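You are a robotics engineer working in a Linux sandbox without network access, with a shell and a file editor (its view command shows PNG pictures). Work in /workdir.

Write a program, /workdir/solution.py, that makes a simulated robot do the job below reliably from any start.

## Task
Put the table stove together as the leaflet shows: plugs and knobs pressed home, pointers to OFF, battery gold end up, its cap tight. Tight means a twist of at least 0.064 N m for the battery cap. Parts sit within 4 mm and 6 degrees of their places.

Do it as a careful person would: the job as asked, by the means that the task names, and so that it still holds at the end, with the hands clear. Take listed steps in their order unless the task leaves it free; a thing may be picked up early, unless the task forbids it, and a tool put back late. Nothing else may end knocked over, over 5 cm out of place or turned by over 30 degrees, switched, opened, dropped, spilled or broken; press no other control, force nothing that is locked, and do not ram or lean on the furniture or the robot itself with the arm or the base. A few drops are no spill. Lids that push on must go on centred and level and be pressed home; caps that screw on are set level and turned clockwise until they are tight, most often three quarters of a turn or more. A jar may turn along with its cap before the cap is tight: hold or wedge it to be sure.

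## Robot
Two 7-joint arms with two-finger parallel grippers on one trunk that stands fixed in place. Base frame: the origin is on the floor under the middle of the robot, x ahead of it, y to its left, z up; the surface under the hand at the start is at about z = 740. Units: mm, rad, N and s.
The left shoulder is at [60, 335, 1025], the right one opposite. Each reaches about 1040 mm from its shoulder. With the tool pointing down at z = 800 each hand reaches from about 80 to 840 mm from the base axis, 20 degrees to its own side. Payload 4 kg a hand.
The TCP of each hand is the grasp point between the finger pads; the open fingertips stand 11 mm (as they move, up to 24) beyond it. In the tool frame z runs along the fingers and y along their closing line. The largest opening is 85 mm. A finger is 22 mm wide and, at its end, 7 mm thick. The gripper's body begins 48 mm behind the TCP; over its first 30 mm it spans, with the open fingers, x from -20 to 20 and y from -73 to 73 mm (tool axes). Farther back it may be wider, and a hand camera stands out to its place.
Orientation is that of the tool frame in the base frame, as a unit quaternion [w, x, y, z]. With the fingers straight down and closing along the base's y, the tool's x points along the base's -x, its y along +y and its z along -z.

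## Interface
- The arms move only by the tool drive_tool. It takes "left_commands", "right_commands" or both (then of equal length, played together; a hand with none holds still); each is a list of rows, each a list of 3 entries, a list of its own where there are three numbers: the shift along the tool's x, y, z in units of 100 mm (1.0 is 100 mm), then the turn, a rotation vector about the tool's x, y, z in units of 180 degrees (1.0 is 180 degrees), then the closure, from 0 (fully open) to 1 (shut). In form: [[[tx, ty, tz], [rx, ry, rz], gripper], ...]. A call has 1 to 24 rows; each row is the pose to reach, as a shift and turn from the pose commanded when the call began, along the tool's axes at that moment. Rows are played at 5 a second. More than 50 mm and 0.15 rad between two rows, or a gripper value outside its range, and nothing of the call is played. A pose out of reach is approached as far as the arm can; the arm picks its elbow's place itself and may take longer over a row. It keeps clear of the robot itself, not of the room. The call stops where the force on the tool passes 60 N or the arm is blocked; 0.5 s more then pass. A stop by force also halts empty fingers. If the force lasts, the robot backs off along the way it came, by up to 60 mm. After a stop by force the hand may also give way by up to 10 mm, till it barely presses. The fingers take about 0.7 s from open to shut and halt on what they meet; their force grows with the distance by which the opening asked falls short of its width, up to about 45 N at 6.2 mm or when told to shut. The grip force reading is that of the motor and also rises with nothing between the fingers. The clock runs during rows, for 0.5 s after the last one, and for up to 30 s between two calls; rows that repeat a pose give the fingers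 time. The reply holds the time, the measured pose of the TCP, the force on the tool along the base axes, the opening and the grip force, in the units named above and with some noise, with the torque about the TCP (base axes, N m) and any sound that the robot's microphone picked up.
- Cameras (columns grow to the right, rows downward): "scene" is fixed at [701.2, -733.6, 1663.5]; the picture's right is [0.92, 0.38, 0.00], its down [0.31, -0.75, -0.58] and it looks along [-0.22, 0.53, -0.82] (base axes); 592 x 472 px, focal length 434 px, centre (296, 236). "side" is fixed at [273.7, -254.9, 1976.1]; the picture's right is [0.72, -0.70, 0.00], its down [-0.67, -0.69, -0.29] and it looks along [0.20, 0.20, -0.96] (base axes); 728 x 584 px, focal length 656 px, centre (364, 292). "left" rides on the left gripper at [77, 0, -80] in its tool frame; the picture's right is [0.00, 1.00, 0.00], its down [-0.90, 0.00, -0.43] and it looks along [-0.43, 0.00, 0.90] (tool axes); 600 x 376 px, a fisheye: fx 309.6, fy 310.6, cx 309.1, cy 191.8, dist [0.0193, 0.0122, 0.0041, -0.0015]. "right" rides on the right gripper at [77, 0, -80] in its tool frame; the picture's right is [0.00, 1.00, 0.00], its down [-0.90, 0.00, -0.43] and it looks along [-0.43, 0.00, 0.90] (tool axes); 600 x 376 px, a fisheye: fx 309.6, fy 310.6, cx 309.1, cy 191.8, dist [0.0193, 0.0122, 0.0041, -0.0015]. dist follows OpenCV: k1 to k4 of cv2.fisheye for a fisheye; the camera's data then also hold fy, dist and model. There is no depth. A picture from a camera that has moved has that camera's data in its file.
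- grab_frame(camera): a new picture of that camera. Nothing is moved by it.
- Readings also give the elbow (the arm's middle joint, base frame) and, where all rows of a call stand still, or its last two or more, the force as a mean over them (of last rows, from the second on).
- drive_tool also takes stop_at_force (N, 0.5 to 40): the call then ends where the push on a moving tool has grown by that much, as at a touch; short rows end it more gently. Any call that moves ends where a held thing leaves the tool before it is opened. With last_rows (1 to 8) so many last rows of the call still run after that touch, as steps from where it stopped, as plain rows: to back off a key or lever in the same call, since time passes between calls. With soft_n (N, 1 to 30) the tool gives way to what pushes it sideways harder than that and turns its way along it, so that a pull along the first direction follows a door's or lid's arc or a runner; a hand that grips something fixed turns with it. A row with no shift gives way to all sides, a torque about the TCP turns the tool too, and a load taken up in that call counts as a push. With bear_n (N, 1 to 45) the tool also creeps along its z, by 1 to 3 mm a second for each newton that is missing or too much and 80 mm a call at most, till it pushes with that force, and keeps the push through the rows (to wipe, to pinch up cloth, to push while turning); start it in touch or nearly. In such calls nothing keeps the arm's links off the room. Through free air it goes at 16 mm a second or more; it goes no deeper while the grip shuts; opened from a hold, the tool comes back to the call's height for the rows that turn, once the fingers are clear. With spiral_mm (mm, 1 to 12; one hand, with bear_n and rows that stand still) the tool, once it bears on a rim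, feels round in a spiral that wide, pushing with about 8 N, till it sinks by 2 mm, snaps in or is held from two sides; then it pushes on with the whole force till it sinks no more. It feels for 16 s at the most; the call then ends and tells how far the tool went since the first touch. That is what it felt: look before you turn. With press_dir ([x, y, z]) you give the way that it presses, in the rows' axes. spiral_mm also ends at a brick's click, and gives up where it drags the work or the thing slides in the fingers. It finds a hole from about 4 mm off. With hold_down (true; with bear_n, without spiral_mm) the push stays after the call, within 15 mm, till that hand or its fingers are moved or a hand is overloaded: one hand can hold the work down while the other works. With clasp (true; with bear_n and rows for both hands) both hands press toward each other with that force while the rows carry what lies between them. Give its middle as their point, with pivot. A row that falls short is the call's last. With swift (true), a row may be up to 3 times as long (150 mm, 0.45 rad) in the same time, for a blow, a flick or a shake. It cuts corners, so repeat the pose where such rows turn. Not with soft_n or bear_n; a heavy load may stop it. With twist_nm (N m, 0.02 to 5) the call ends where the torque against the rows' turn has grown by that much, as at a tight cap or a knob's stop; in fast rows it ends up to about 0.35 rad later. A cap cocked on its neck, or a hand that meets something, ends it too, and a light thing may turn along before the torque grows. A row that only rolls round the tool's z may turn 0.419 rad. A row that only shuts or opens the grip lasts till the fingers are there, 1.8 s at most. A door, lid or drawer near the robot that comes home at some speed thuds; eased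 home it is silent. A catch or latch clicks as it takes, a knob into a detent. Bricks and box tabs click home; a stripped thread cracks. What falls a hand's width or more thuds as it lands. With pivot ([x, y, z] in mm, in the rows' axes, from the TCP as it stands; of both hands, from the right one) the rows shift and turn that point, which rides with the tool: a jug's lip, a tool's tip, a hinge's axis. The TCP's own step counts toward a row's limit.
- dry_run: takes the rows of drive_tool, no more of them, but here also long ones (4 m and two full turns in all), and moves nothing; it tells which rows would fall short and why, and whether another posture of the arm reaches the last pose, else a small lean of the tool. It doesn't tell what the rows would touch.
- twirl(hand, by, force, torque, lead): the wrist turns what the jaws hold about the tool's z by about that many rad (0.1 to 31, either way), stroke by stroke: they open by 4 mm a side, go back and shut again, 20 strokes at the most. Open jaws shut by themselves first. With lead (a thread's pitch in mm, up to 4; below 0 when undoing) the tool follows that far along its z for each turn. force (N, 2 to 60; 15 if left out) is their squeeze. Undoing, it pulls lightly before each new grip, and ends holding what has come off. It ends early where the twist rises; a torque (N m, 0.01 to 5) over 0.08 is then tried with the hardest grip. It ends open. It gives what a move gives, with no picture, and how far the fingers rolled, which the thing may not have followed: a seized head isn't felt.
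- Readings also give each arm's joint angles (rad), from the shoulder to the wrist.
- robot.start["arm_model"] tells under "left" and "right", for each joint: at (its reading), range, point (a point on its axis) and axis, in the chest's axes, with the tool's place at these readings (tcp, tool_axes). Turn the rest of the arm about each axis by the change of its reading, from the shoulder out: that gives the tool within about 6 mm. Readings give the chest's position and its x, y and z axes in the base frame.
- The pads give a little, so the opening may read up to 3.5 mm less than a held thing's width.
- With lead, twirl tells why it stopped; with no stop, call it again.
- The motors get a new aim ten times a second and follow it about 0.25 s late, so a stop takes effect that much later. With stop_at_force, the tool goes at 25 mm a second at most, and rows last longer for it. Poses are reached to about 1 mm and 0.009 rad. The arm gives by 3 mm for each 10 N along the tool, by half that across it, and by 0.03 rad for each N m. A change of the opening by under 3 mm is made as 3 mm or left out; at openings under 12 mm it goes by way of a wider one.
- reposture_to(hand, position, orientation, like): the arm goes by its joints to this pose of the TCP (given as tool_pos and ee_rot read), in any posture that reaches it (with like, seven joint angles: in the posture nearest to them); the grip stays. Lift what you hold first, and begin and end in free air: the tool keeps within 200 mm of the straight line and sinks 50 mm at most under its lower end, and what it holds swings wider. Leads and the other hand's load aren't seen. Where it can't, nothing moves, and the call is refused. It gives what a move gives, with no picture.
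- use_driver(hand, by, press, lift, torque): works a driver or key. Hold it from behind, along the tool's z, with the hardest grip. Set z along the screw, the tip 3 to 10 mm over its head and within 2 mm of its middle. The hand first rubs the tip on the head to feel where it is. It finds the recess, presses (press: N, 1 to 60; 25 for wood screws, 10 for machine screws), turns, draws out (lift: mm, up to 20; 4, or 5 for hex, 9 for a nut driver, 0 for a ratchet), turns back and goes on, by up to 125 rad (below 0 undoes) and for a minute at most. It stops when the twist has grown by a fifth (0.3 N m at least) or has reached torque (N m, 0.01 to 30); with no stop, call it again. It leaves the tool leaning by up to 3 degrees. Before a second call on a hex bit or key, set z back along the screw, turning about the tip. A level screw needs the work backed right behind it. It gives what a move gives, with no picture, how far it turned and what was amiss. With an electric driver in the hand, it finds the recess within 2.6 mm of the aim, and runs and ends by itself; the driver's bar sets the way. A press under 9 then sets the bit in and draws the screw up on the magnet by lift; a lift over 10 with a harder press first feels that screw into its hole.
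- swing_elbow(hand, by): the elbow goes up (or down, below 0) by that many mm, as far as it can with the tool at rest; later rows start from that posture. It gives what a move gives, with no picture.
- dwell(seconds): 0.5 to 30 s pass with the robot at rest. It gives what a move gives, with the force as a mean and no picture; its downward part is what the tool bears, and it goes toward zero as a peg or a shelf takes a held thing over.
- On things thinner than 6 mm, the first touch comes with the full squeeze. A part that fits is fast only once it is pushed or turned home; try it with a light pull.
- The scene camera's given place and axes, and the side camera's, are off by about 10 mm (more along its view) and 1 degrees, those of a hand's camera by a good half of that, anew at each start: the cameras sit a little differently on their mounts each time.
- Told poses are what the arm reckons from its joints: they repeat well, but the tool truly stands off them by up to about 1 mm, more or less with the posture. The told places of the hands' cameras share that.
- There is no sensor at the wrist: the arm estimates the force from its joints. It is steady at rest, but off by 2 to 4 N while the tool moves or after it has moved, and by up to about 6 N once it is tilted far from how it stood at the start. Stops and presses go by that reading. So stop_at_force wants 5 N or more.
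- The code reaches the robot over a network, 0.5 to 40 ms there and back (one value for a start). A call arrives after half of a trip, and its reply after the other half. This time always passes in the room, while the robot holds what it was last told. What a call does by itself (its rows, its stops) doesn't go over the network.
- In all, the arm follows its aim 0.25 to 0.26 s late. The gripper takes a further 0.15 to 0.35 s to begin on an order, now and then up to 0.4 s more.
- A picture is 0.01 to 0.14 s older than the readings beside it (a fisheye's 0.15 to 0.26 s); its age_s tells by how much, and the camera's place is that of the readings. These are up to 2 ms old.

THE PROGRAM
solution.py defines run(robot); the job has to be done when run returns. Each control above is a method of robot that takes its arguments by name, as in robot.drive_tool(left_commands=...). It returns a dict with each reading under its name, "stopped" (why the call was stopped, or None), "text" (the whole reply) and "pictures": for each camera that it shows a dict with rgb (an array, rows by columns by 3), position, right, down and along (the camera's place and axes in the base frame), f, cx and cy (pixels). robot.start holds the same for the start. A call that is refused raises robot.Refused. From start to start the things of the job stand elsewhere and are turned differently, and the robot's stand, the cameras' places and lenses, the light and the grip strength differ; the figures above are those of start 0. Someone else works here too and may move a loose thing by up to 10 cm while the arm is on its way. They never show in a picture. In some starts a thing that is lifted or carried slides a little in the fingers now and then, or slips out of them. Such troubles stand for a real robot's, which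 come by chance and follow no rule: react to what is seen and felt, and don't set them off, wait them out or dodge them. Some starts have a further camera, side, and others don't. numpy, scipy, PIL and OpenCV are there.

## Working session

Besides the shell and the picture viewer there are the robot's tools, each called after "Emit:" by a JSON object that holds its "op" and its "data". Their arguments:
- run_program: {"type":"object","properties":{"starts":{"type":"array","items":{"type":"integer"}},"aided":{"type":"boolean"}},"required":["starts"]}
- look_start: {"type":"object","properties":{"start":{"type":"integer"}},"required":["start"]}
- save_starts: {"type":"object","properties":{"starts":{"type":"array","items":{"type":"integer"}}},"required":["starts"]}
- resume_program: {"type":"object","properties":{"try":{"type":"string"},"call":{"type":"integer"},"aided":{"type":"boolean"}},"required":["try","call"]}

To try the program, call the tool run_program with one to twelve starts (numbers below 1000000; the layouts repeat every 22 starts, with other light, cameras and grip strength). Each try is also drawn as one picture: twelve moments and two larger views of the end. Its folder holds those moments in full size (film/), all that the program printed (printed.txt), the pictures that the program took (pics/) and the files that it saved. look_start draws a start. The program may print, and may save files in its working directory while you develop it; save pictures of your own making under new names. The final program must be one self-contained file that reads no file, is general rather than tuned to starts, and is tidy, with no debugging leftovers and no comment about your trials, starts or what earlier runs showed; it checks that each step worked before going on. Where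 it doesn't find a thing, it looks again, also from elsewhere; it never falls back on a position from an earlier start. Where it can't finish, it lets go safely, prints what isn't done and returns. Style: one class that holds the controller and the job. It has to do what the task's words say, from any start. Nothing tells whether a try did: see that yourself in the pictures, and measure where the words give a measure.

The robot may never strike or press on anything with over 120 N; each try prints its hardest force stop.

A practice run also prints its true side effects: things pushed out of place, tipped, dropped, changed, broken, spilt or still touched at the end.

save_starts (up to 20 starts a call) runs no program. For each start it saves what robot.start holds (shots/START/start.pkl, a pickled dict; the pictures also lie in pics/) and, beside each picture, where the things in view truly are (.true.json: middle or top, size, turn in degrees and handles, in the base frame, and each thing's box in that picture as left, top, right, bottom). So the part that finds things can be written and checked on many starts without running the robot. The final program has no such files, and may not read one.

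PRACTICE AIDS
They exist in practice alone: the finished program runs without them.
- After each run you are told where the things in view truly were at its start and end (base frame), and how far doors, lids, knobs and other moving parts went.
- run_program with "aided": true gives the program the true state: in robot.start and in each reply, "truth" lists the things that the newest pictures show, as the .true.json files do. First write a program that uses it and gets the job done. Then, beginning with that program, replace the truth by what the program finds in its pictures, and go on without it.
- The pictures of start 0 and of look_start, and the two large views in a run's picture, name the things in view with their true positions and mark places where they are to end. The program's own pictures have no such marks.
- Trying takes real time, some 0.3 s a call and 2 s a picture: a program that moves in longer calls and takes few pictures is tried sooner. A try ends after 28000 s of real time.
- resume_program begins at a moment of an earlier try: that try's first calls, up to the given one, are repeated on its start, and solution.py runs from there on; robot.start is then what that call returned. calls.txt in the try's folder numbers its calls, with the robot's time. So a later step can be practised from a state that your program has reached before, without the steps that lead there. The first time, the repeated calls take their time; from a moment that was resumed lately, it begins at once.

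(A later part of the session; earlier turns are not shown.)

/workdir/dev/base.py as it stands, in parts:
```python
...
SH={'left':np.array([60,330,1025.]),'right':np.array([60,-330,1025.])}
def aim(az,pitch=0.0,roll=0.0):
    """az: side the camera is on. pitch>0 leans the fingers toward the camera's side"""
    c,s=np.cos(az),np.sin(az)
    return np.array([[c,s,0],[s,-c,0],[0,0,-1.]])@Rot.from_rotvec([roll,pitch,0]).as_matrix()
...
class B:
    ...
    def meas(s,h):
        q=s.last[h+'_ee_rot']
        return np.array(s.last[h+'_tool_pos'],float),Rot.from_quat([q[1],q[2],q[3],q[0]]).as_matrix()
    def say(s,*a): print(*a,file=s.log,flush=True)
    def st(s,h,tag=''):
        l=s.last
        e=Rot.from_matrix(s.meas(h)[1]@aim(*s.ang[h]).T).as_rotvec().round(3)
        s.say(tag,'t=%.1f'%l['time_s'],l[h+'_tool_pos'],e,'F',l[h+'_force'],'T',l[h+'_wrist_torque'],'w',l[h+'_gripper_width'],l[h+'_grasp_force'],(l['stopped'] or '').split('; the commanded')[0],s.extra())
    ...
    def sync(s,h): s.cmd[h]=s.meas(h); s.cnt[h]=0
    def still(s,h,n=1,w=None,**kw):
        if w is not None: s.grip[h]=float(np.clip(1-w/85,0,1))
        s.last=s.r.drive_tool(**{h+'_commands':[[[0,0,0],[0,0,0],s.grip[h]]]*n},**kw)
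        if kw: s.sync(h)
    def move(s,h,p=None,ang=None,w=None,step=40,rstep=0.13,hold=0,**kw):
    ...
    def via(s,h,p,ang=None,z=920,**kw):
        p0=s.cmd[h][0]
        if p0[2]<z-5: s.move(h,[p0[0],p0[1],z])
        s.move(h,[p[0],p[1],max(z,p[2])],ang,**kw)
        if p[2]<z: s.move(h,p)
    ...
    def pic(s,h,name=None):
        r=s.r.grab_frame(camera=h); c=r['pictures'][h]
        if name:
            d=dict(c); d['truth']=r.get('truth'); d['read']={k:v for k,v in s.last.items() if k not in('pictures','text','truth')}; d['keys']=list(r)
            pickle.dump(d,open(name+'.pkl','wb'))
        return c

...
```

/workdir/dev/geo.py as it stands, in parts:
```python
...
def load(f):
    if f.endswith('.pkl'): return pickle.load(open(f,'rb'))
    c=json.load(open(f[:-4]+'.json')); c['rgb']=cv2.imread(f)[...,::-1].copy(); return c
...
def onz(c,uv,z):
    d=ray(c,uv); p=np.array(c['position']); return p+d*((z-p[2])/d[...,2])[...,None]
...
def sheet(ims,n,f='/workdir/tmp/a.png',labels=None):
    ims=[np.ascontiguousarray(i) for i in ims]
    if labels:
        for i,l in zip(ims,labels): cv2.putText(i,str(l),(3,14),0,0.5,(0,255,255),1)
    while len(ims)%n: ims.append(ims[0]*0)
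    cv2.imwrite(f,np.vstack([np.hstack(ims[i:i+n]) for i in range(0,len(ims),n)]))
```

Emit:
{"op": "resume_program", "data": {"try": "008_start7", "call": 49, "aided": true}}

```text
start 7: the program ran to its end; ended at 105 s after 19 calls; force stops 0; side effects: stove big spark is still touched; picture: runs/012_start7/film.png
truly, at the start (base frame, mm): table stove middle [540.0, -12.0, 789.0], turned -90.0 degrees; burner throat middle [834.0, -21.0, 754.0], turned 24.0 degrees; drip tray middle [388.0, 436.0, 746.0], turned -178.0 degrees; big burner head middle [747.0, 128.0, 751.0], turned -89.0 degrees; big burner cap middle [740.0, 244.0, 746.0], turned -9.0 degrees; round pan rest middle [612.0, 424.0, 772.0], turned 14.0 degrees; chrome knob ring middle [357.0, 286.0, 743.0], turned -98.0 degrees; burner throat middle [737.0, -45.0, 754.0], turned 153.0 degrees; drip tray middle [386.0, -485.0, 746.0], turned -117.0 degrees; small burner head middle [728.0, -227.0, 751.0], turned -93.0 degrees; small burner cap middle [732.0, 33.0, 746.0], turned 79.0 degrees; round pan rest middle [777.0, -419.0, 772.0], turned -124.0 degrees; chrome knob ring middle [436.0, -321.0, 743.0], turned -117.0 degrees; simmer cap middle [804.0, -255.0, 749.0], turned 179.0 degrees; ignition battery middle [515.0, 288.0, 765.0], turned -148.0 degrees; spark plug middle [333.0, 65.0, 770.0], turned -66.0 degrees
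truly, at the end (base frame, mm): table stove middle [540.0, -12.0, 789.0], turned -90.0 degrees; burner throat middle [834.0, -21.0, 754.0], turned 24.0 degrees; drip tray middle [388.0, 436.0, 746.0], turned -178.0 degrees; big burner head middle [747.0, 128.0, 751.0], turned -89.0 degrees; big burner cap middle [740.0, 244.0, 746.0], turned -9.0 degrees; round pan rest middle [612.0, 424.0, 772.0], turned 14.0 degrees; chrome knob ring middle [357.0, 286.0, 743.0], turned -98.0 degrees; burner throat middle [570.0, 120.0, 816.0], turned 153.0 degrees; drip tray middle [386.0, -485.0, 746.0], turned -117.0 degrees; small burner head middle [728.0, -227.0, 751.0], turned -93.0 degrees; small burner cap middle [732.0, 33.0, 746.0], turned 79.0 degrees; round pan rest middle [777.0, -419.0, 772.0], turned -124.0 degrees; chrome knob ring middle [436.0, -321.0, 743.0], turned -117.0 degrees; simmer cap middle [804.0, -255.0, 749.0], turned 179.0 degrees; ignition battery middle [515.0, 288.0, 765.0], turned -148.0 degrees; spark plug middle [612.0, 120.0, 817.0], turned -1.0 degrees
```

```bash
cd /workdir; d=$(ls -d runs/*|tail -1); echo $d; sed 's/ T \[[^]]*\]//; s/\] \[[^]]*\] F/] F/' $d/log.txt
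cat > dev/e8.py <<'E'
def run(robot):
    b=B(robot); h='left'
    b.still(h,6,bear_n=8); b.st(h,'bear')
    for k in range(8):
        b.last=robot.drive_tool(left_commands=[[[0,0,0],[0,0,0.125*min(i,4)/np.pi],1] for i in range(1,8)],bear_n=6); b.ang[h][0]-=0.5; b.st(h,'turn')
    b.pic(h,'a')
    b.last=robot.twirl(hand=h,by=8,force=20,torque=0.12,lead=2); b.st(h,'twirl'); b.say(b.last['text'][-500:])
    b.pic(h,'b')
E
cat dev/base.py dev/ex.py dev/e8.py > solution.py
```

```text
runs/012_start7
touch t=83.2 [612.5, 123.9, 859.0] F [0.4, 0.3, 1.6] w 0.0 32.1 stopped in row 6 (left hand): the force on the tool changed by as much as was asked 
bear10 t=85.3 [613.9, 122.9, 858.6] F [-0.1, 0.5, 10.5] w 0.0 32.3  
bear20 t=87.4 [614.1, 122.8, 858.3] F [-2.4, 1.4, 20.7] w 0.0 32.2  
bear30 t=89.5 [614.0, 122.9, 858.2] F [-5.4, 2.8, 29.5] w 0.0 32.5  
bear40 t=91.7 [614.0, 122.9, 858.1] F [-11.1, 5.3, 41.1] w 0.0 32.3  
bear45 t=93.8 [614.0, 123.0, 858.0] F [-12.7, 6.1, 45.1] w 0.0 32.3  
['stopped', 'text', 'time_s', 'chest position', 'chest axes', 'truth', 'pictures']
up t=95.1 [611.3, 123.9, 866.9] F [-0.3, -0.3, -1.5] w 0.0 32.6  
pull t=102.0 [613.1, 121.0, 842.0] F [0.6, -0.1, -0.4] w 8.3 40.2  
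pull t=103.1 [613.2, 120.9, 842.9] F [0.4, -0.1, -0.1] w 8.3 39.7  
pull t=104.2 [613.2, 121.0, 845.0] F [0.5, -0.3, -0.7] w 8.3 39.6  
pull t=105.4 [613.0, 121.2, 846.7] F [-0.1, -0.4, -0.8] w 8.3 39.6  
```

Emit:
{"op": "resume_program", "data": {"try": "011_start7", "call": 285, "aided": true}}

```text
start 7: the program ran to its end; ended at 458 s after 12 calls; force stops 0; side effects: none; picture: runs/013_start7/film.png
truly, at the start (base frame, mm): table stove middle [540.0, -12.0, 789.0], turned -90.0 degrees; burner throat middle [834.0, -21.0, 754.0], turned 24.0 degrees; drip tray middle [388.0, 436.0, 746.0], turned -178.0 degrees; big burner head middle [747.0, 128.0, 751.0], turned -89.0 degrees; big burner cap middle [740.0, 244.0, 746.0], turned -9.0 degrees; round pan rest middle [612.0, 424.0, 772.0], turned 14.0 degrees; chrome knob ring middle [357.0, 286.0, 743.0], turned -98.0 degrees; burner throat middle [737.0, -45.0, 754.0], turned 153.0 degrees; drip tray middle [386.0, -485.0, 746.0], turned -117.0 degrees; small burner head middle [728.0, -227.0, 751.0], turned -93.0 degrees; small burner cap middle [732.0, 33.0, 746.0], turned 79.0 degrees; round pan rest middle [777.0, -419.0, 772.0], turned -124.0 degrees; chrome knob ring middle [436.0, -321.0, 743.0], turned -117.0 degrees; simmer cap middle [804.0, -255.0, 749.0], turned 179.0 degrees; ignition battery middle [515.0, 288.0, 765.0], turned -148.0 degrees; spark plug middle [333.0, 65.0, 770.0], turned -66.0 degrees
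truly, at the end (base frame, mm): table stove middle [540.0, -12.0, 789.0], turned -90.0 degrees; burner throat middle [834.0, -21.0, 754.0], turned 24.0 degrees; drip tray middle [568.0, 121.0, 808.0], turned 93.0 degrees; big burner head middle [570.0, 119.0, 831.0], turned -73.0 degrees; big burner cap middle [569.0, 120.0, 843.0], turned -10.0 degrees; round pan rest middle [570.0, 120.0, 834.0], turned 0.0 degrees; chrome knob ring middle [441.0, 45.0, 805.0], turned -59.0 degrees; burner throat middle [570.0, 120.0, 816.0], turned 153.0 degrees; drip tray middle [386.0, -485.0, 746.0], turned -117.0 degrees; small burner head middle [728.0, -227.0, 751.0], turned -93.0 degrees; small burner cap middle [732.0, 33.0, 746.0], turned 79.0 degrees; round pan rest middle [777.0, -419.0, 772.0], turned -124.0 degrees; chrome knob ring middle [436.0, -321.0, 743.0], turned -117.0 degrees; simmer cap middle [804.0, -255.0, 749.0], turned 179.0 degrees; ignition battery middle [444.0, -180.0, 809.0], turned -53.0 degrees; spark plug middle [612.0, 120.0, 810.0], turned 2.0 degrees
```

```bash
cd /workdir; d=$(ls -d runs/*|tail -1); echo $d; cat $d/log.txt
```

```text
runs/013_start7
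bear t=397.9 [445.9, -180.3, 864.3] [ 0.001  0.001 -0.001] F [-0.9, 3.4, 8.3] T [-0.09, 0.31, -0.02] w 29.6 40.3  
turn t=399.9 [444.2, -182.2, 864.4] [-0.007  0.001  0.   ] F [-2.7, 0.3, 5.9] T [-0.17, 0.16, -0.21] w 29.6 39.7  
turn t=401.8 [444.8, -181.8, 864.3] [-0.006 -0.001  0.007] F [-0.9, -1.6, 4.8] T [-0.04, 0.2, -0.1] w 29.6 39.8  
turn t=403.7 [444.4, -182.1, 864.3] [-0.006  0.     0.007] F [-2.0, 0.8, 5.6] T [0.08, 0.25, 0.03] w 29.6 39.8  
turn t=405.7 [444.2, -181.3, 864.2] [-0.    -0.002  0.   ] F [-1.4, 1.4, 6.0] T [0.01, 0.15, 0.02] w 29.6 40.2  
turn t=407.6 [446.3, -180.3, 864.2] [-0.    -0.009  0.003] F [-0.7, 1.6, 6.2] T [-0.01, -0.11, 0.03] w 29.6 39.4  
turn t=409.5 [445.9, -181.8, 858.2] [-0.004 -0.004  0.004] F [-0.5, -0.2, 6.8] T [-0.09, -0.16, 0.04] w 29.6 39.7  
turn t=411.4 [444.8, -181.2, 858.0] [-0.004  0.002  0.   ] F [-0.2, 0.1, 6.5] T [0.03, 0.33, 0.0] w 29.6 39.4  
turn t=413.4 [443.9, -180.6, 858.0] [0.002 0.007 0.001] F [-2.5, 0.6, 5.0] T [0.44, 0.34, 0.07] w 29.6 39.5  
twirl t=458.0 [446.0, -178.7, 855.6] [0.003 0.01  1.424] F [1.1, 0.1, -1.0] T [-0.09, 0.27, 0.0] w 44.9 0.1  fingers rolled: 7.994 | strokes: 5
.0, 80.0, 1263.9]
right_tool_pos: [399.4, -499.7, 1081.1]
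right_ee_rot: [-0.002, -0.706, 0.708, 0.002]
right_force: [-1.4, 1.3, 0.5]
right_mean force: [-1.36, 1.2, 0.48]
right_wrist_torque: [-0.28, -0.14, 0.0]
right_gripper_width: 85.2
right_grasp_force: 0.0
right_joint angles: [-0.578, 0.173, -0.136, 1.557, 0.026, 1.419, -1.134]
right_elbow: [117.1, -373.9, 1439.2]
chest position: [0.0, 0.2, 1024.6]
chest axes: [[1.0, 0.0, 0.0], [0.0, 1.0, 0.0], [0.0, 0.0, 1.0]]
fingers rolled: 7.994
strokes: 5
```

```bash
cd /workdir; cat > dev/e7.py <<'E'
def straight(b,h,fmax,zmin,dz=3):
    for k in range(16):
        F=np.array(b.last[h+'_mean force']) if k else np.zeros(3)
        d=np.r_[0.2*F[:2]+0.2*dz*np.array([-.93,.36])*(F[2]>3),-dz]; R=b.meas(h)[1]
        b.last=b.r.drive_tool(left_commands=[[(R.T@d/100).tolist(),[0,0,0],b.grip[h]]]*3); b.st(h,'push')
        if b.last[h+'_force'][2]>fmax or b.meas(h)[0][2]<zmin or 'heard' in b.last['text']: break
    b.last=b.r.drive_tool(left_commands=[[[0,0,-0.01*dz*(k+1)*i/4],[0,0,0],1] for i in range(1,5)]); b.sync(h); b.st(h,'up')
def run(robot):
    b=B(robot); h='left'
    straight(b,h,50,836)
    b.still(h,2,22); b.move(h,b.cmd[h][0]+[0,0,40],0); b.still(h,2,0)
    b.move(h,[612.6,121+1.5,864],step=5); b.move(h,[612.6,121+1.5,850],step=2,stop_at_force=6); b.st(h,'touch')
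    straight(b,h,51,850)
    b.move(h,[612.6,121,875]); b.still(h,2,22); b.move(h,[612.6,121,840],step=5); b.still(h,2,0)
    for k in range(3):
        b.last=robot.drive_tool(left_commands=[[[0,0,-0.015],[0,0,0],1]]*3); b.st(h,'pull')
E
cat dev/base.py dev/ex.py dev/e7.py > solution.py
```

```text
(no output)
```

Emit:
{"op": "resume_program", "data": {"try": "008_start7", "call": 49, "aided": true}}

```text
start 7: the program ran to its end; ended at 116 s after 32 calls; force stops 0; side effects: stove big spark is still touched; picture: runs/014_start7/film.png
truly, at the start (base frame, mm): table stove middle [540.0, -12.0, 789.0], turned -90.0 degrees; burner throat middle [834.0, -21.0, 754.0], turned 24.0 degrees; drip tray middle [388.0, 436.0, 746.0], turned -178.0 degrees; big burner head middle [747.0, 128.0, 751.0], turned -89.0 degrees; big burner cap middle [740.0, 244.0, 746.0], turned -9.0 degrees; round pan rest middle [612.0, 424.0, 772.0], turned 14.0 degrees; chrome knob ring middle [357.0, 286.0, 743.0], turned -98.0 degrees; burner throat middle [737.0, -45.0, 754.0], turned 153.0 degrees; drip tray middle [386.0, -485.0, 746.0], turned -117.0 degrees; small burner head middle [728.0, -227.0, 751.0], turned -93.0 degrees; small burner cap middle [732.0, 33.0, 746.0], turned 79.0 degrees; round pan rest middle [777.0, -419.0, 772.0], turned -124.0 degrees; chrome knob ring middle [436.0, -321.0, 743.0], turned -117.0 degrees; simmer cap middle [804.0, -255.0, 749.0], turned 179.0 degrees; ignition battery middle [515.0, 288.0, 765.0], turned -148.0 degrees; spark plug middle [333.0, 65.0, 770.0], turned -66.0 degrees
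truly, at the end (base frame, mm): table stove middle [538.0, -11.0, 789.0], turned -90.0 degrees; burner throat middle [834.0, -21.0, 754.0], turned 24.0 degrees; drip tray middle [388.0, 436.0, 746.0], turned -178.0 degrees; big burner head middle [747.0, 128.0, 751.0], turned -89.0 degrees; big burner cap middle [740.0, 244.0, 746.0], turned -9.0 degrees; round pan rest middle [612.0, 424.0, 772.0], turned 14.0 degrees; chrome knob ring middle [357.0, 286.0, 743.0], turned -98.0 degrees; burner throat middle [567.0, 121.0, 816.0], turned 154.0 degrees; drip tray middle [386.0, -485.0, 746.0], turned -117.0 degrees; small burner head middle [728.0, -227.0, 751.0], turned -93.0 degrees; small burner cap middle [732.0, 33.0, 746.0], turned 79.0 degrees; round pan rest middle [777.0, -419.0, 772.0], turned -124.0 degrees; chrome knob ring middle [436.0, -321.0, 743.0], turned -117.0 degrees; simmer cap middle [804.0, -255.0, 749.0], turned 179.0 degrees; ignition battery middle [515.0, 288.0, 765.0], turned -148.0 degrees; spark plug middle [610.0, 122.0, 809.0], turned 2.0 degrees
```

```bash
cd /workdir; d=$(ls -d runs/*|tail -1); echo $d; sed 's/ T \[[^]]*\]//; s/\] \[[^]]*\] F/] F/; s/ t=[0-9.]*//; s/ w [0-9.]* [0-9.]*//' $d/log.txt
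cat > dev/e8.py <<'E'
def run(robot):
    b=B(robot); h='left'
    b.still(h,3,bear_n=8,spiral_mm=4); b.st(h,'spiral')
    T=np.array([445.6,-179.6,0])
    def height():
        b.sync(h); b.still(h,2,44); R=b.meas(h)[1]; a=np.arctan2(R[1,0],R[0,0]); b.ang[h][0]=a
        b.move(h,T+[0,0,885],step=8); b.move(h,ang=0.0); b.still(h,2,0); b.move(h,T+[0,0,855],step=2,stop_at_force=6); z=b.meas(h)[0][2]-23.8; b.say('top',z)
        b.move(h,T+[0,0,885]); b.still(h,2,44); b.move(h,T+[0,0,z-12+23.5],step=8)
    height()
    for k in range(6):
        b.last=robot.twirl(hand=h,by=4.5,force=20,torque=0.12,lead=1.5); b.st(h,'twirl')
        height()
E
cat dev/base.py dev/ex.py dev/e8.py > solution.py
```

```text
runs/014_start7
push [612.7, 121.3, 840.0] F [-1.2, 0.4, 4.4]  
push [612.7, 121.1, 839.9] F [-1.7, 1.3, 9.0]  
push [612.6, 121.2, 839.9] F [-1.9, 1.3, 12.7]  
push [612.4, 121.3, 839.9] F [-1.4, 0.9, 16.6]  
push [612.3, 121.5, 839.8] F [-1.8, 0.9, 20.4]  
push [612.0, 121.4, 840.0] F [-2.0, 1.4, 24.2]  
push [612.2, 121.5, 839.8] F [-1.7, 1.2, 27.4]  
push [612.7, 121.7, 838.6] F [-0.7, 0.6, 29.9]  
push [611.6, 121.9, 835.4] F [-0.4, 0.7, 29.7]  
up [608.1, 122.9, 836.9] F [7.8, -3.4, -5.5]  
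touch [613.7, 122.2, 859.1] F [-0.3, 0.5, 0.2] stopped in row 7 (left hand): the force on the tool changed by as much as was asked 
push [613.2, 122.6, 858.9] F [-0.3, 0.4, 4.2]  
push [613.2, 122.0, 858.8] F [-0.2, 0.5, 8.4]  
push [614.1, 121.5, 858.6] F [-0.1, 0.8, 12.9]  
push [614.4, 121.5, 858.5] F [0.0, 0.6, 16.7]  
push [614.9, 122.2, 858.5] F [0.3, 0.4, 20.6]  
push [614.9, 122.0, 858.4] F [0.5, 0.5, 23.1]  
push [614.9, 122.0, 858.3] F [0.3, 0.3, 26.9]  
push [614.9, 122.1, 858.3] F [-0.2, 0.2, 31.1]  
push [613.2, 122.5, 857.2] F [-2.9, 1.5, 35.2]  heard: snap
up [607.5, 125.0, 858.4] F [0.8, 1.1, 0.2]  
pull [612.8, 122.4, 840.4] F [0.8, 2.8, -2.0]  
pull [612.7, 122.5, 840.4] F [1.9, 2.5, -5.2]  
pull [612.7, 122.5, 840.4] F [2.4, 2.3, -6.7]  
```

Emit:
{"op": "resume_program", "data": {"try": "011_start7", "call": 285, "aided": true}}

```text
start 7: the program ran to its end; ended at 606 s after 63 calls; force stops 0; side effects: none; picture: runs/015_start7/film.png
truly, at the start (base frame, mm): table stove middle [540.0, -12.0, 789.0], turned -90.0 degrees; burner throat middle [834.0, -21.0, 754.0], turned 24.0 degrees; drip tray middle [388.0, 436.0, 746.0], turned -178.0 degrees; big burner head middle [747.0, 128.0, 751.0], turned -89.0 degrees; big burner cap middle [740.0, 244.0, 746.0], turned -9.0 degrees; round pan rest middle [612.0, 424.0, 772.0], turned 14.0 degrees; chrome knob ring middle [357.0, 286.0, 743.0], turned -98.0 degrees; burner throat middle [737.0, -45.0, 754.0], turned 153.0 degrees; drip tray middle [386.0, -485.0, 746.0], turned -117.0 degrees; small burner head middle [728.0, -227.0, 751.0], turned -93.0 degrees; small burner cap middle [732.0, 33.0, 746.0], turned 79.0 degrees; round pan rest middle [777.0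, -419.0, 772.0], turned -124.0 degrees; chrome knob ring middle [436.0, -321.0, 743.0], turned -117.0 degrees; simmer cap middle [804.0, -255.0, 749.0], turned 179.0 degrees; ignition battery middle [515.0, 288.0, 765.0], turned -148.0 degrees; spark plug middle [333.0, 65.0, 770.0], turned -66.0 degrees
truly, at the end (base frame, mm): table stove middle [540.0, -12.0, 789.0], turned -90.0 degrees; burner throat middle [834.0, -21.0, 754.0], turned 24.0 degrees; drip tray middle [568.0, 121.0, 808.0], turned 93.0 degrees; big burner head middle [570.0, 119.0, 831.0], turned -73.0 degrees; big burner cap middle [569.0, 120.0, 843.0], turned -10.0 degrees; round pan rest middle [570.0, 120.0, 834.0], turned 0.0 degrees; chrome knob ring middle [441.0, 45.0, 805.0], turned -59.0 degrees; drip tray middle [386.0, -485.0, 746.0], turned -117.0 degrees; small burner head middle [728.0, -227.0, 751.0], turned -93.0 degrees; small burner cap middle [732.0, 33.0, 746.0], turned 79.0 degrees; round pan rest middle [777.0, -419.0, 772.0], turned -124.0 degrees; chrome knob ring middle [436.0, -321.0, 743.0], turned -117.0 degrees; simmer cap middle [804.0, -255.0, 749.0], turned 179.0 degrees; ignition battery middle [444.0, -180.0, 809.0], turned -53.0 degrees; stove knob middle [442.0, 45.0, 823.0], turned -90.0 degrees; spark plug middle [349.0, 29.0, 770.0], turned -66.0 degrees
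```

```bash
cd /workdir; d=$(ls -d runs/*|tail -1); echo $d; cat $d/log.txt
```

```text
runs/015_start7
spiral t=404.8 [446.5, -175.9, 858.0] [-0.011  0.003 -0.014] F [-0.5, 0.5, 0.2] T [-0.17, 0.13, -0.03] w 29.6 40.0 stopped in row 3 (left hand): it sank and bears again, or is held from two sides the left tool went since the first touch: [0.8, 4.5, -6.1]
top 848.0
twirl t=439.0 [446.3, -179.5, 858.6] [ 0.     0.004 -1.36 ] F [0.5, 1.5, -0.7] T [-0.12, 0.07, -0.09] w 44.9 0.1  fingers rolled: 4.503 | strokes: 3
top 846.7
twirl t=473.0 [446.3, -178.9, 856.9] [ 0.002  0.002 -1.361] F [0.9, 1.1, 0.7] T [-0.06, 0.13, -0.04] w 44.4 0.1  fingers rolled: 4.503 | strokes: 3
top 845.3000000000001
twirl t=508.1 [446.2, -178.4, 855.2] [ 0.006  0.004 -1.363] F [0.5, -0.1, -0.3] T [-0.14, 0.15, -0.1] w 44.9 0.2  fingers rolled: 4.503 | strokes: 3
top 844.1
twirl t=542.8 [445.8, -179.4, 853.9] [ 0.009  0.    -1.365] F [0.7, -0.1, 0.4] T [0.09, -0.03, 0.13] w 44.9 0.1  fingers rolled: 4.503 | strokes: 3
top 842.4000000000001
twirl t=570.8 [446.4, -179.2, 853.9] [-0.002  0.002  0.148] F [0.4, 1.0, 0.0] T [-0.11, 0.11, -0.04] w 44.9 0.0 the twist at the wrist rose to the torque asked for fingers rolled: 0.733 | strokes: 2
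top 842.2
twirl t=594.9 [445.6, -179.1, 853.5] [ 0.002  0.    -0.084] F [0.7, -0.3, -0.3] T [0.05, 0.07, -0.03] w 44.9 0.0 the twist at the wrist rose to the torque asked for fingers rolled: 0.035 | strokes: 2
top 842.3000000000001
```

```bash
cd /workdir
cd dev; cat > seg0.py <<'E'
from geo import *
import glob
def things(s):
    T={}
    for f in glob.glob(f'/workdir/shots/{s}/pics/*.true.json'):
        for t in json.load(open(f))['things']: T[(t['name'],tuple(t['centre']))]=t
    return list(T.values())
if __name__=='__main__':
  ims=[]
  for s,h in [(3,'left'),(10,'right'),(25,'left'),(38,'right')]:
    c=load(f'../shots/{s}/pics/000_{h}.png'); st=[t for t in things(s) if t['name']=='table stove'][0]['centre']
    uv=np.stack(np.meshgrid(np.arange(600),np.arange(376)),-1); P=onz(c,uv,740); Q=onz(c,uv,802)
    m=((abs(Q[...,0]-st[0])>140)|(abs(Q[...,1]-st[1]-12)>240))&(P[...,0]>280)&(P[...,0]<800)&(abs(P[...,1])<600)&(uv[...,1]<240)
    l=np.log(cv2.GaussianBlur(c['rgb'].astype(np.float32),(0,0),0.8)+8); t=np.median(l[m],0); l-=t
    print(np.exp(t).round())
    f=lambda x:cv2.applyColorMap(np.clip(128+x,0,255).astype(np.uint8),cv2.COLORMAP_TURBO)
    ims+=[c['rgb'][...,::-1],f(128*l[...,1]),f(200*(l[...,0]-l[...,2]))]
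  sheet(ims,3)
E
python3 seg0.py
```

```text
[134. 118.  93.]
[158. 144. 116.]
[111.  99.  76.]
[179. 165. 137.]
```

View /workdir/tmp/a.png

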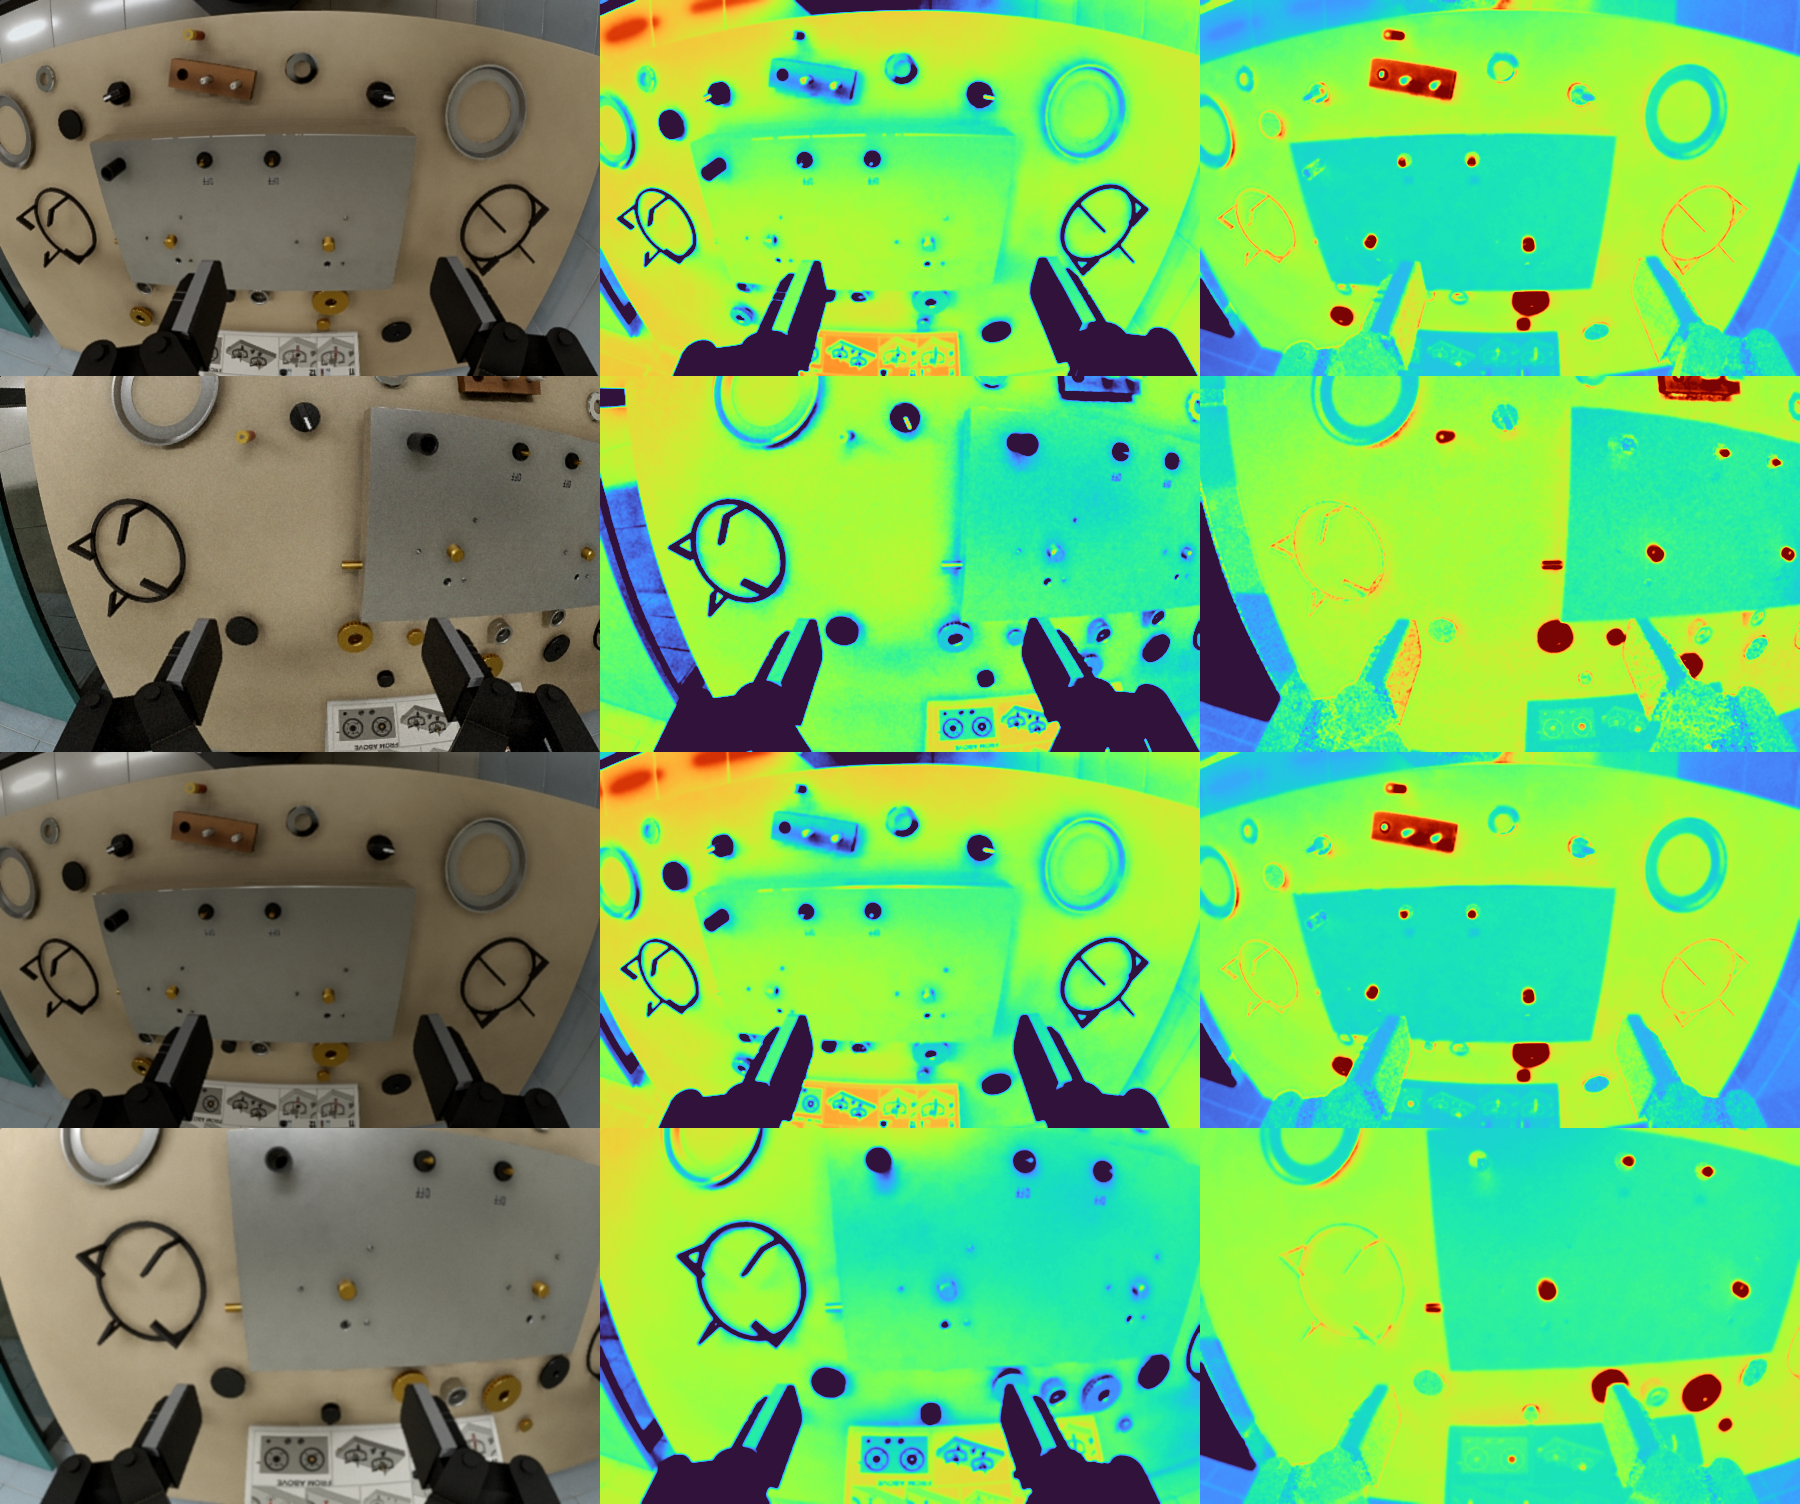

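```bash
cd /workdir; df -h . | tail -1; python3 - <<'E'
import pickle,numpy as np
from scipy.spatial.transform import Rotation as Rot
o=[]
for s in range(40):
    d=pickle.load(open(f'shots/{s}/start.pkl','rb'))
    for h in ('left','right'):
        q=d[h+'_ee_rot']; R=Rot.from_quat(q[1:]+q[:1]).as_matrix(); c=d['pictures'][h]
        o.append(np.r_[R.T@(c['position']-d[h+'_tool_pos']),c['along']@R,c['right']@R,d['chest position'],d['arm_model'][h]['point'][0][0]])
np.set_printoptions(suppress=True); print(np.mean(o,0).round(4),np.std(o,0).round(4))
E
cat > dev/e9.py <<'E'
def run(robot):
    b=B(robot)
    T=robot.start['truth']; T=T['things'] if isinstance(T,dict) else T
    rng=np.random.default_rng(int(T[1]['centre'][0]))
    b.move('right',[330,-560,1060],1.57)
    for h,sg in (('left',1),('right',-1)):
        for i,(x,y,z,az,pt) in enumerate([(380,480,1040,-1.57,.25),(660,480,1030,-1.57,.25),(700,130,1020,-0.5,.4),(520,110,1000,0.9,.3),(370,150,1040,-1.57,.25),(560,110,990,-2.7,.25)]):
            b.move(h,[x,y*sg,z],(az*sg,pt),hold=3); b.st(h,'survey'); b.pic(h,f's_{h}{i}')
        mine=[t for t in T if t['name']!='table stove' and (t['centre'][1]-40)*sg>0]
        mine.sort(key=lambda t:np.arctan2(t['centre'][1]*sg,t['centre'][0]-520))
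        for i,t in enumerate(mine):
            c=np.array(t['centre']); d=(c-SH[h])[:2]; r=np.linalg.norm(d); a=np.arctan2(d[1],d[0])
            pitch=float(np.arcsin(np.clip((r-670)/310,0,0.5))); big=t['size'][0]>100
            az=a+rng.uniform(-2.3,2.3) if pitch==0 and c[0]<720 else a if pitch else a-sg*1.57
            R=aim(az,pitch); z=890 if big else 850
            p=np.r_[c[:2],z-24]-R[:,2]*24
            b.via(h,p,(az,pitch),z=890,w=min(85,t['size'][0]+18)); b.still(h,2); b.st(h,t['name']); b.pic(h,'h_%s_%s_%d'%(h,t['name'].replace(' ','-'),i))
        b.via(h,[330,560*sg,1060],(-1.57*sg,0),w=85)
E
cat dev/base.py dev/e9.py > solution.py
```

```text
/dev/vda        252G  1.9G   80G   3% /
[  76.8722    0.0981  -79.9161   -0.4305    0.        0.9026   -0.0001
    1.       -0.0001    0.       -0.0075 1024.7975   60.    ] [0.6013 0.4464 0.5394 0.001  0.001  0.0005 0.0012 0.     0.0009 0.0922
 0.1127 0.1129 0.    ]
```

Emit:
{"op": "run_program", "data": {"starts": [5,6,10,17,25,38], "aided": true}}

```text
start 5: the program ran to its end; ended at 132 s after 94 calls; force stops 0; side effects: none; picture: runs/016_start5/film.png
truly, at the start (base frame, mm): table stove middle [480.0, 30.0, 789.0], turned -90.0 degrees; burner throat middle [714.0, 56.0, 754.0], turned 15.0 degrees; drip tray middle [342.0, 458.0, 746.0], turned -108.0 degrees; big burner head middle [680.0, 179.0, 751.0], turned -99.0 degrees; big burner cap middle [695.0, 312.0, 746.0], turned -69.0 degrees; round pan rest middle [605.0, 491.0, 772.0], turned -76.0 degrees; chrome knob ring middle [286.0, 168.0, 743.0], turned -88.0 degrees; burner throat middle [776.0, -187.0, 754.0], turned -160.0 degrees; drip tray middle [277.0, -324.0, 746.0], turned 177.0 degrees;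 small burner head middle [684.0, -151.0, 751.0], turned 126.0 degrees; small burner cap middle [671.0, -313.0, 746.0], turned -18.0 degrees; round pan rest middle [520.0, -368.0, 772.0], turned -99.0 degrees; chrome knob ring middle [296.0, -102.0, 743.0], turned 113.0 degrees; simmer cap middle [772.0, 333.0, 749.0], turned -70.0 degrees; ignition battery middle [268.0, 338.0, 765.0], turned 81.0 degrees; spark plug middle [296.0, 85.0, 770.0], turned -89.0 degrees
truly, at the end (base frame, mm): table stove middle [480.0, 30.0, 789.0], turned -90.0 degrees; burner throat middle [714.0, 56.0, 754.0], turned 15.0 degrees; drip tray middle [342.0, 458.0, 746.0], turned -108.0 degrees; big burner head middle [680.0, 179.0, 751.0], turned -99.0 degrees; big burner cap middle [695.0, 312.0, 746.0], turned -69.0 degrees; round pan rest middle [605.0, 491.0, 772.0], turned -76.0 degrees; chrome knob ring middle [286.0, 168.0, 743.0], turned -88.0 degrees; burner throat middle [776.0, -187.0, 754.0], turned -160.0 degrees; drip tray middle [277.0, -324.0, 746.0], turned 177.0 degrees; small burner head middle [684.0, -151.0, 751.0], turned 126.0 degrees; small burner cap middle [671.0, -313.0, 746.0], turned -18.0 degrees; round pan rest middle [520.0, -368.0, 772.0], turned -99.0 degrees; chrome knob ring middle [296.0, -102.0, 743.0], turned 113.0 degrees; simmer cap middle [772.0, 333.0, 749.0], turned -70.0 degrees; ignition battery middle [268.0, 338.0, 765.0], turned 81.0 degrees; spark plug middle [296.0, 85.0, 770.0], turned -89.0 degrees

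start 6: the program ran to its end; ended at 119 s after 94 calls; force stops 0; side effects: none; picture: runs/016_start6/film.png
truly, at the start (base frame, mm): table stove middle [540.0, 38.0, 789.0], turned -90.0 degrees; burner throat middle [742.0, 60.0, 754.0], turned -112.0 degrees; drip tray middle [408.0, 409.0, 746.0], turned -94.0 degrees; big burner head middle [776.0, 187.0, 751.0], turned 113.0 degrees; big burner cap middle [768.0, 312.0, 746.0], turned 107.0 degrees; round pan rest middle [686.0, 530.0, 772.0], turned 47.0 degrees; chrome knob ring middle [621.0, 339.0, 743.0], turned -14.0 degrees; burner throat middle [706.0, -93.0, 754.0], turned 86.0 degrees; drip tray middle [450.0, -330.0, 746.0], turned 60.0 degrees; small burner head middle [782.0, -162.0, 751.0], turned -118.0 degrees; small burner cap middle [836.0, -253.0, 746.0], turned 134.0 degrees; round pan rest middle [661.0, -435.0, 772.0], turned 180.0 degrees; chrome knob ring middle [365.0, -179.0, 743.0], turned 175.0 degrees; simmer cap middle [779.0, -38.0, 749.0], turned -108.0 degrees; ignition battery middle [344.0, 217.0, 765.0], turned 65.0 degrees; spark plug middle [341.0, 139.0, 770.0], turned -105.0 degrees
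truly, at the end (base frame, mm): table stove middle [540.0, 38.0, 789.0], turned -90.0 degrees; burner throat middle [742.0, 60.0, 754.0], turned -112.0 degrees; drip tray middle [408.0, 409.0, 746.0], turned -94.0 degrees; big burner head middle [776.0, 187.0, 751.0], turned 113.0 degrees; big burner cap middle [768.0, 312.0, 746.0], turned 107.0 degrees; round pan rest middle [686.0, 530.0, 772.0], turned 47.0 degrees; chrome knob ring middle [621.0, 339.0, 743.0], turned -14.0 degrees; burner throat middle [706.0, -93.0, 754.0], turned 86.0 degrees; drip tray middle [450.0, -330.0, 746.0], turned 60.0 degrees; small burner head middle [782.0, -162.0, 751.0], turned -118.0 degrees; small burner cap middle [836.0, -253.0, 746.0], turned 134.0 degrees; round pan rest middle [661.0, -435.0, 772.0], turned 180.0 degrees; chrome knob ring middle [365.0, -179.0, 743.0], turned 175.0 degrees; simmer cap middle [779.0, -38.0, 749.0], turned -108.0 degrees; ignition battery middle [344.0, 217.0, 765.0], turned 65.0 degrees; spark plug middle [341.0, 139.0, 770.0], turned -105.0 degrees

start 10: the program ran to its end; ended at 136 s after 95 calls; force stops 0; side effects: none; picture: runs/016_start10/film.png
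truly, at the start (base frame, mm): table stove middle [475.0, -25.0, 789.0], turned -89.0 degrees; burner throat middle [673.0, 23.0, 754.0], turned -64.0 degrees; drip tray middle [324.0, 347.0, 746.0], turned 97.0 degrees; big burner head middle [761.0, 22.0, 751.0], turned 79.0 degrees; big burner cap middle [739.0, 203.0, 746.0], turned -152.0 degrees; round pan rest middle [693.0, 406.0, 772.0], turned -35.0 degrees; chrome knob ring middle [282.0, 137.0, 743.0], turned -22.0 degrees; burner throat middle [646.0, 143.0, 754.0], turned -13.0 degrees; drip tray middle [307.0, -490.0, 746.0], turned -8.0 degrees; small burner head middle [667.0, -238.0, 751.0], turned 170.0 degrees; small burner cap middle [663.0, -413.0, 746.0], turned 83.0 degrees; round pan rest middle [534.0, -570.0, 772.0], turned 19.0 degrees; chrome knob ring middle [294.0, -209.0, 743.0], turned -101.0 degrees; simmer cap middle [675.0, -139.0, 749.0], turned -26.0 degrees; ignition battery middle [379.0, -381.0, 765.0], turned 9.0 degrees; spark plug middle [278.0, -22.0, 770.0], turned -81.0 degrees
truly, at the end (base frame, mm): table stove middle [475.0, -25.0, 789.0], turned -89.0 degrees; burner throat middle [673.0, 23.0, 754.0], turned -64.0 degrees; drip tray middle [324.0, 347.0, 746.0], turned 97.0 degrees; big burner head middle [761.0, 22.0, 751.0], turned 79.0 degrees; big burner cap middle [739.0, 203.0, 746.0], turned -152.0 degrees; round pan rest middle [693.0, 406.0, 772.0], turned -35.0 degrees; chrome knob ring middle [282.0, 137.0, 743.0], turned -22.0 degrees; burner throat middle [646.0, 143.0, 754.0], turned -13.0 degrees; drip tray middle [307.0, -490.0, 746.0], turned -8.0 degrees; small burner head middle [667.0, -238.0, 751.0], turned 170.0 degrees; small burner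 cap middle [663.0, -413.0, 746.0], turned 83.0 degrees; round pan rest middle [534.0, -570.0, 772.0], turned 19.0 degrees; chrome knob ring middle [294.0, -209.0, 743.0], turned -101.0 degrees; simmer cap middle [675.0, -139.0, 749.0], turned -26.0 degrees; ignition battery middle [379.0, -381.0, 765.0], turned 9.0 degrees; spark plug middle [278.0, -22.0, 770.0], turned -81.0 degrees

start 17: the program ran to its end; ended at 128 s after 95 calls; force stops 0; side effects: none; picture: runs/016_start17/film.png
truly, at the start (base frame, mm): table stove middle [530.0, 77.0, 789.0], turned -91.0 degrees; burner throat middle [742.0, 63.0, 754.0], turned -104.0 degrees; drip tray middle [420.0, 586.0, 746.0], turned 171.0 degrees; big burner head middle [794.0, 181.0, 751.0], turned -7.0 degrees; big burner cap middle [734.0, 364.0, 746.0], turned 35.0 degrees; round pan rest middle [641.0, 571.0, 772.0], turned 107.0 degrees; chrome knob ring middle [470.0, 374.0, 743.0], turned -81.0 degrees; burner throat middle [850.0, -135.0, 754.0], turned -6.0 degrees; drip tray middle [435.0, -368.0, 746.0], turned -178.0 degrees; small burner head middle [809.0, -9.0, 751.0], turned 105.0 degrees; small burner cap middle [757.0, -237.0, 746.0], turned -158.0 degrees; round pan rest middle [617.0, -280.0, 772.0], turned -90.0 degrees; chrome knob ring middle [317.0, -32.0, 743.0], turned 1.0 degrees; simmer cap middle [763.0, -145.0, 749.0], turned -129.0 degrees; ignition battery middle [364.0, -92.0, 765.0], turned 51.0 degrees; spark plug middle [323.0, 200.0, 770.0], turned -89.0 degrees
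truly, at the end (base frame, mm): table stove middle [530.0, 77.0, 789.0], turned -91.0 degrees; burner throat middle [742.0, 63.0, 754.0], turned -104.0 degrees; drip tray middle [420.0, 586.0, 746.0], turned 171.0 degrees; big burner head middle [794.0, 181.0, 751.0], turned -7.0 degrees; big burner cap middle [734.0, 364.0, 746.0], turned 35.0 degrees; round pan rest middle [641.0, 571.0, 772.0], turned 107.0 degrees; chrome knob ring middle [470.0, 374.0, 743.0], turned -81.0 degrees; burner throat middle [850.0, -135.0, 754.0], turned -6.0 degrees; drip tray middle [435.0, -368.0, 746.0], turned -178.0 degrees; small burner head middle [809.0, -9.0, 751.0], turned 105.0 degrees; small burner cap middle [757.0, -237.0, 746.0], turned -158.0 degrees; round pan rest middle [617.0, -280.0, 772.0], turned -90.0 degrees; chrome knob ring middle [317.0, -32.0, 743.0], turned 1.0 degrees; simmer cap middle [763.0, -145.0, 749.0], turned -129.0 degrees; ignition battery middle [364.0, -92.0, 765.0], turned 51.0 degrees; spark plug middle [323.0, 200.0, 770.0], turned -89.0 degrees

start 25: the program ran to its end; ended at 134 s after 95 calls; force stops 0; side effects: none; picture: runs/016_start25/film.png
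truly, at the start (base frame, mm): table stove middle [556.0, 102.0, 789.0], turned -90.0 degrees; burner throat middle [732.0, -123.0, 754.0], turned -127.0 degrees; drip tray middle [400.0, 480.0, 746.0], turned 75.0 degrees; big burner head middle [756.0, 246.0, 751.0], turned -10.0 degrees; big burner cap middle [876.0, 398.0, 746.0], turned 48.0 degrees; round pan rest middle [606.0, 564.0, 772.0], turned 98.0 degrees; chrome knob ring middle [350.0, 197.0, 743.0], turned -67.0 degrees; burner throat middle [738.0, 113.0, 754.0], turned 43.0 degrees; drip tray middle [400.0, -376.0, 746.0], turned -91.0 degrees; small burner head middle [837.0, -172.0, 751.0], turned 69.0 degrees; small burner cap middle [404.0, -194.0, 746.0], turned -110.0 degrees; round pan rest middle [607.0, -298.0, 772.0], turned -79.0 degrees; chrome knob ring middle [320.0, -240.0, 743.0], turned 2.0 degrees; simmer cap middle [831.0, 235.0, 749.0], turned 116.0 degrees; ignition battery middle [296.0, 58.0, 765.0], turned 7.0 degrees; spark plug middle [366.0, 112.0, 770.0], turned -103.0 degrees
truly, at the end (base frame, mm): table stove middle [556.0, 102.0, 789.0], turned -90.0 degrees; burner throat middle [732.0, -123.0, 754.0], turned -127.0 degrees; drip tray middle [400.0, 480.0, 746.0], turned 75.0 degrees; big burner head middle [756.0, 246.0, 751.0], turned -10.0 degrees; big burner cap middle [876.0, 398.0, 746.0], turned 48.0 degrees; round pan rest middle [606.0, 564.0, 772.0], turned 98.0 degrees; chrome knob ring middle [350.0, 197.0, 743.0], turned -67.0 degrees; burner throat middle [738.0, 113.0, 754.0], turned 43.0 degrees; drip tray middle [400.0, -376.0, 746.0], turned -91.0 degrees; small burner head middle [837.0, -172.0, 751.0], turned 69.0 degrees; small burner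 cap middle [404.0, -194.0, 746.0], turned -110.0 degrees; round pan rest middle [607.0, -298.0, 772.0], turned -79.0 degrees; chrome knob ring middle [320.0, -240.0, 743.0], turned 2.0 degrees; simmer cap middle [831.0, 235.0, 749.0], turned 116.0 degrees; ignition battery middle [296.0, 58.0, 765.0], turned 7.0 degrees; spark plug middle [366.0, 112.0, 770.0], turned -103.0 degrees

start 38: the program ran to its end; ended at 129 s after 94 calls; force stops 0; side effects: none; picture: runs/016_start38/film.png
truly, at the start (base frame, mm): table stove middle [502.0, -26.0, 789.0], turned -89.0 degrees; burner throat middle [716.0, 52.0, 754.0], turned -144.0 degrees; drip tray middle [424.0, 374.0, 746.0], turned 178.0 degrees; big burner head middle [727.0, 146.0, 751.0], turned -84.0 degrees; big burner cap middle [700.0, 261.0, 746.0], turned -90.0 degrees; round pan rest middle [646.0, 425.0, 772.0], turned 112.0 degrees; chrome knob ring middle [309.0, 127.0, 743.0], turned -117.0 degrees; burner throat middle [753.0, -367.0, 754.0], turned -2.0 degrees; drip tray middle [336.0, -412.0, 746.0], turned -92.0 degrees; small burner head middle [699.0, -26.0, 751.0], turned 162.0 degrees; small burner cap middle [695.0, -287.0, 746.0], turned -35.0 degrees; round pan rest middle [547.0, -384.0, 772.0], turned 89.0 degrees; chrome knob ring middle [308.0, -116.0, 743.0], turned -108.0 degrees; simmer cap middle [818.0, 243.0, 749.0], turned -45.0 degrees; ignition battery middle [320.0, 25.0, 765.0], turned -103.0 degrees; spark plug middle [268.0, 57.0, 770.0], turned -90.0 degrees
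truly, at the end (base frame, mm): table stove middle [502.0, -26.0, 789.0], turned -89.0 degrees; burner throat middle [716.0, 52.0, 754.0], turned -144.0 degrees; drip tray middle [424.0, 374.0, 746.0], turned 178.0 degrees; big burner head middle [727.0, 146.0, 751.0], turned -84.0 degrees; big burner cap middle [700.0, 261.0, 746.0], turned -90.0 degrees; round pan rest middle [646.0, 425.0, 772.0], turned 112.0 degrees; chrome knob ring middle [309.0, 127.0, 743.0], turned -117.0 degrees; burner throat middle [753.0, -367.0, 754.0], turned -2.0 degrees; drip tray middle [336.0, -412.0, 746.0], turned -92.0 degrees; small burner head middle [699.0, -26.0, 751.0], turned 162.0 degrees; small burner cap middle [695.0, -287.0, 746.0], turned -35.0 degrees; round pan rest middle [547.0, -384.0, 772.0], turned 89.0 degrees; chrome knob ring middle [308.0, -116.0, 743.0], turned -108.0 degrees; simmer cap middle [818.0, 243.0, 749.0], turned -45.0 degrees; ignition battery middle [320.0, 25.0, 765.0], turned -103.0 degrees; spark plug middle [268.0, 57.0, 770.0], turned -90.0 degrees
```

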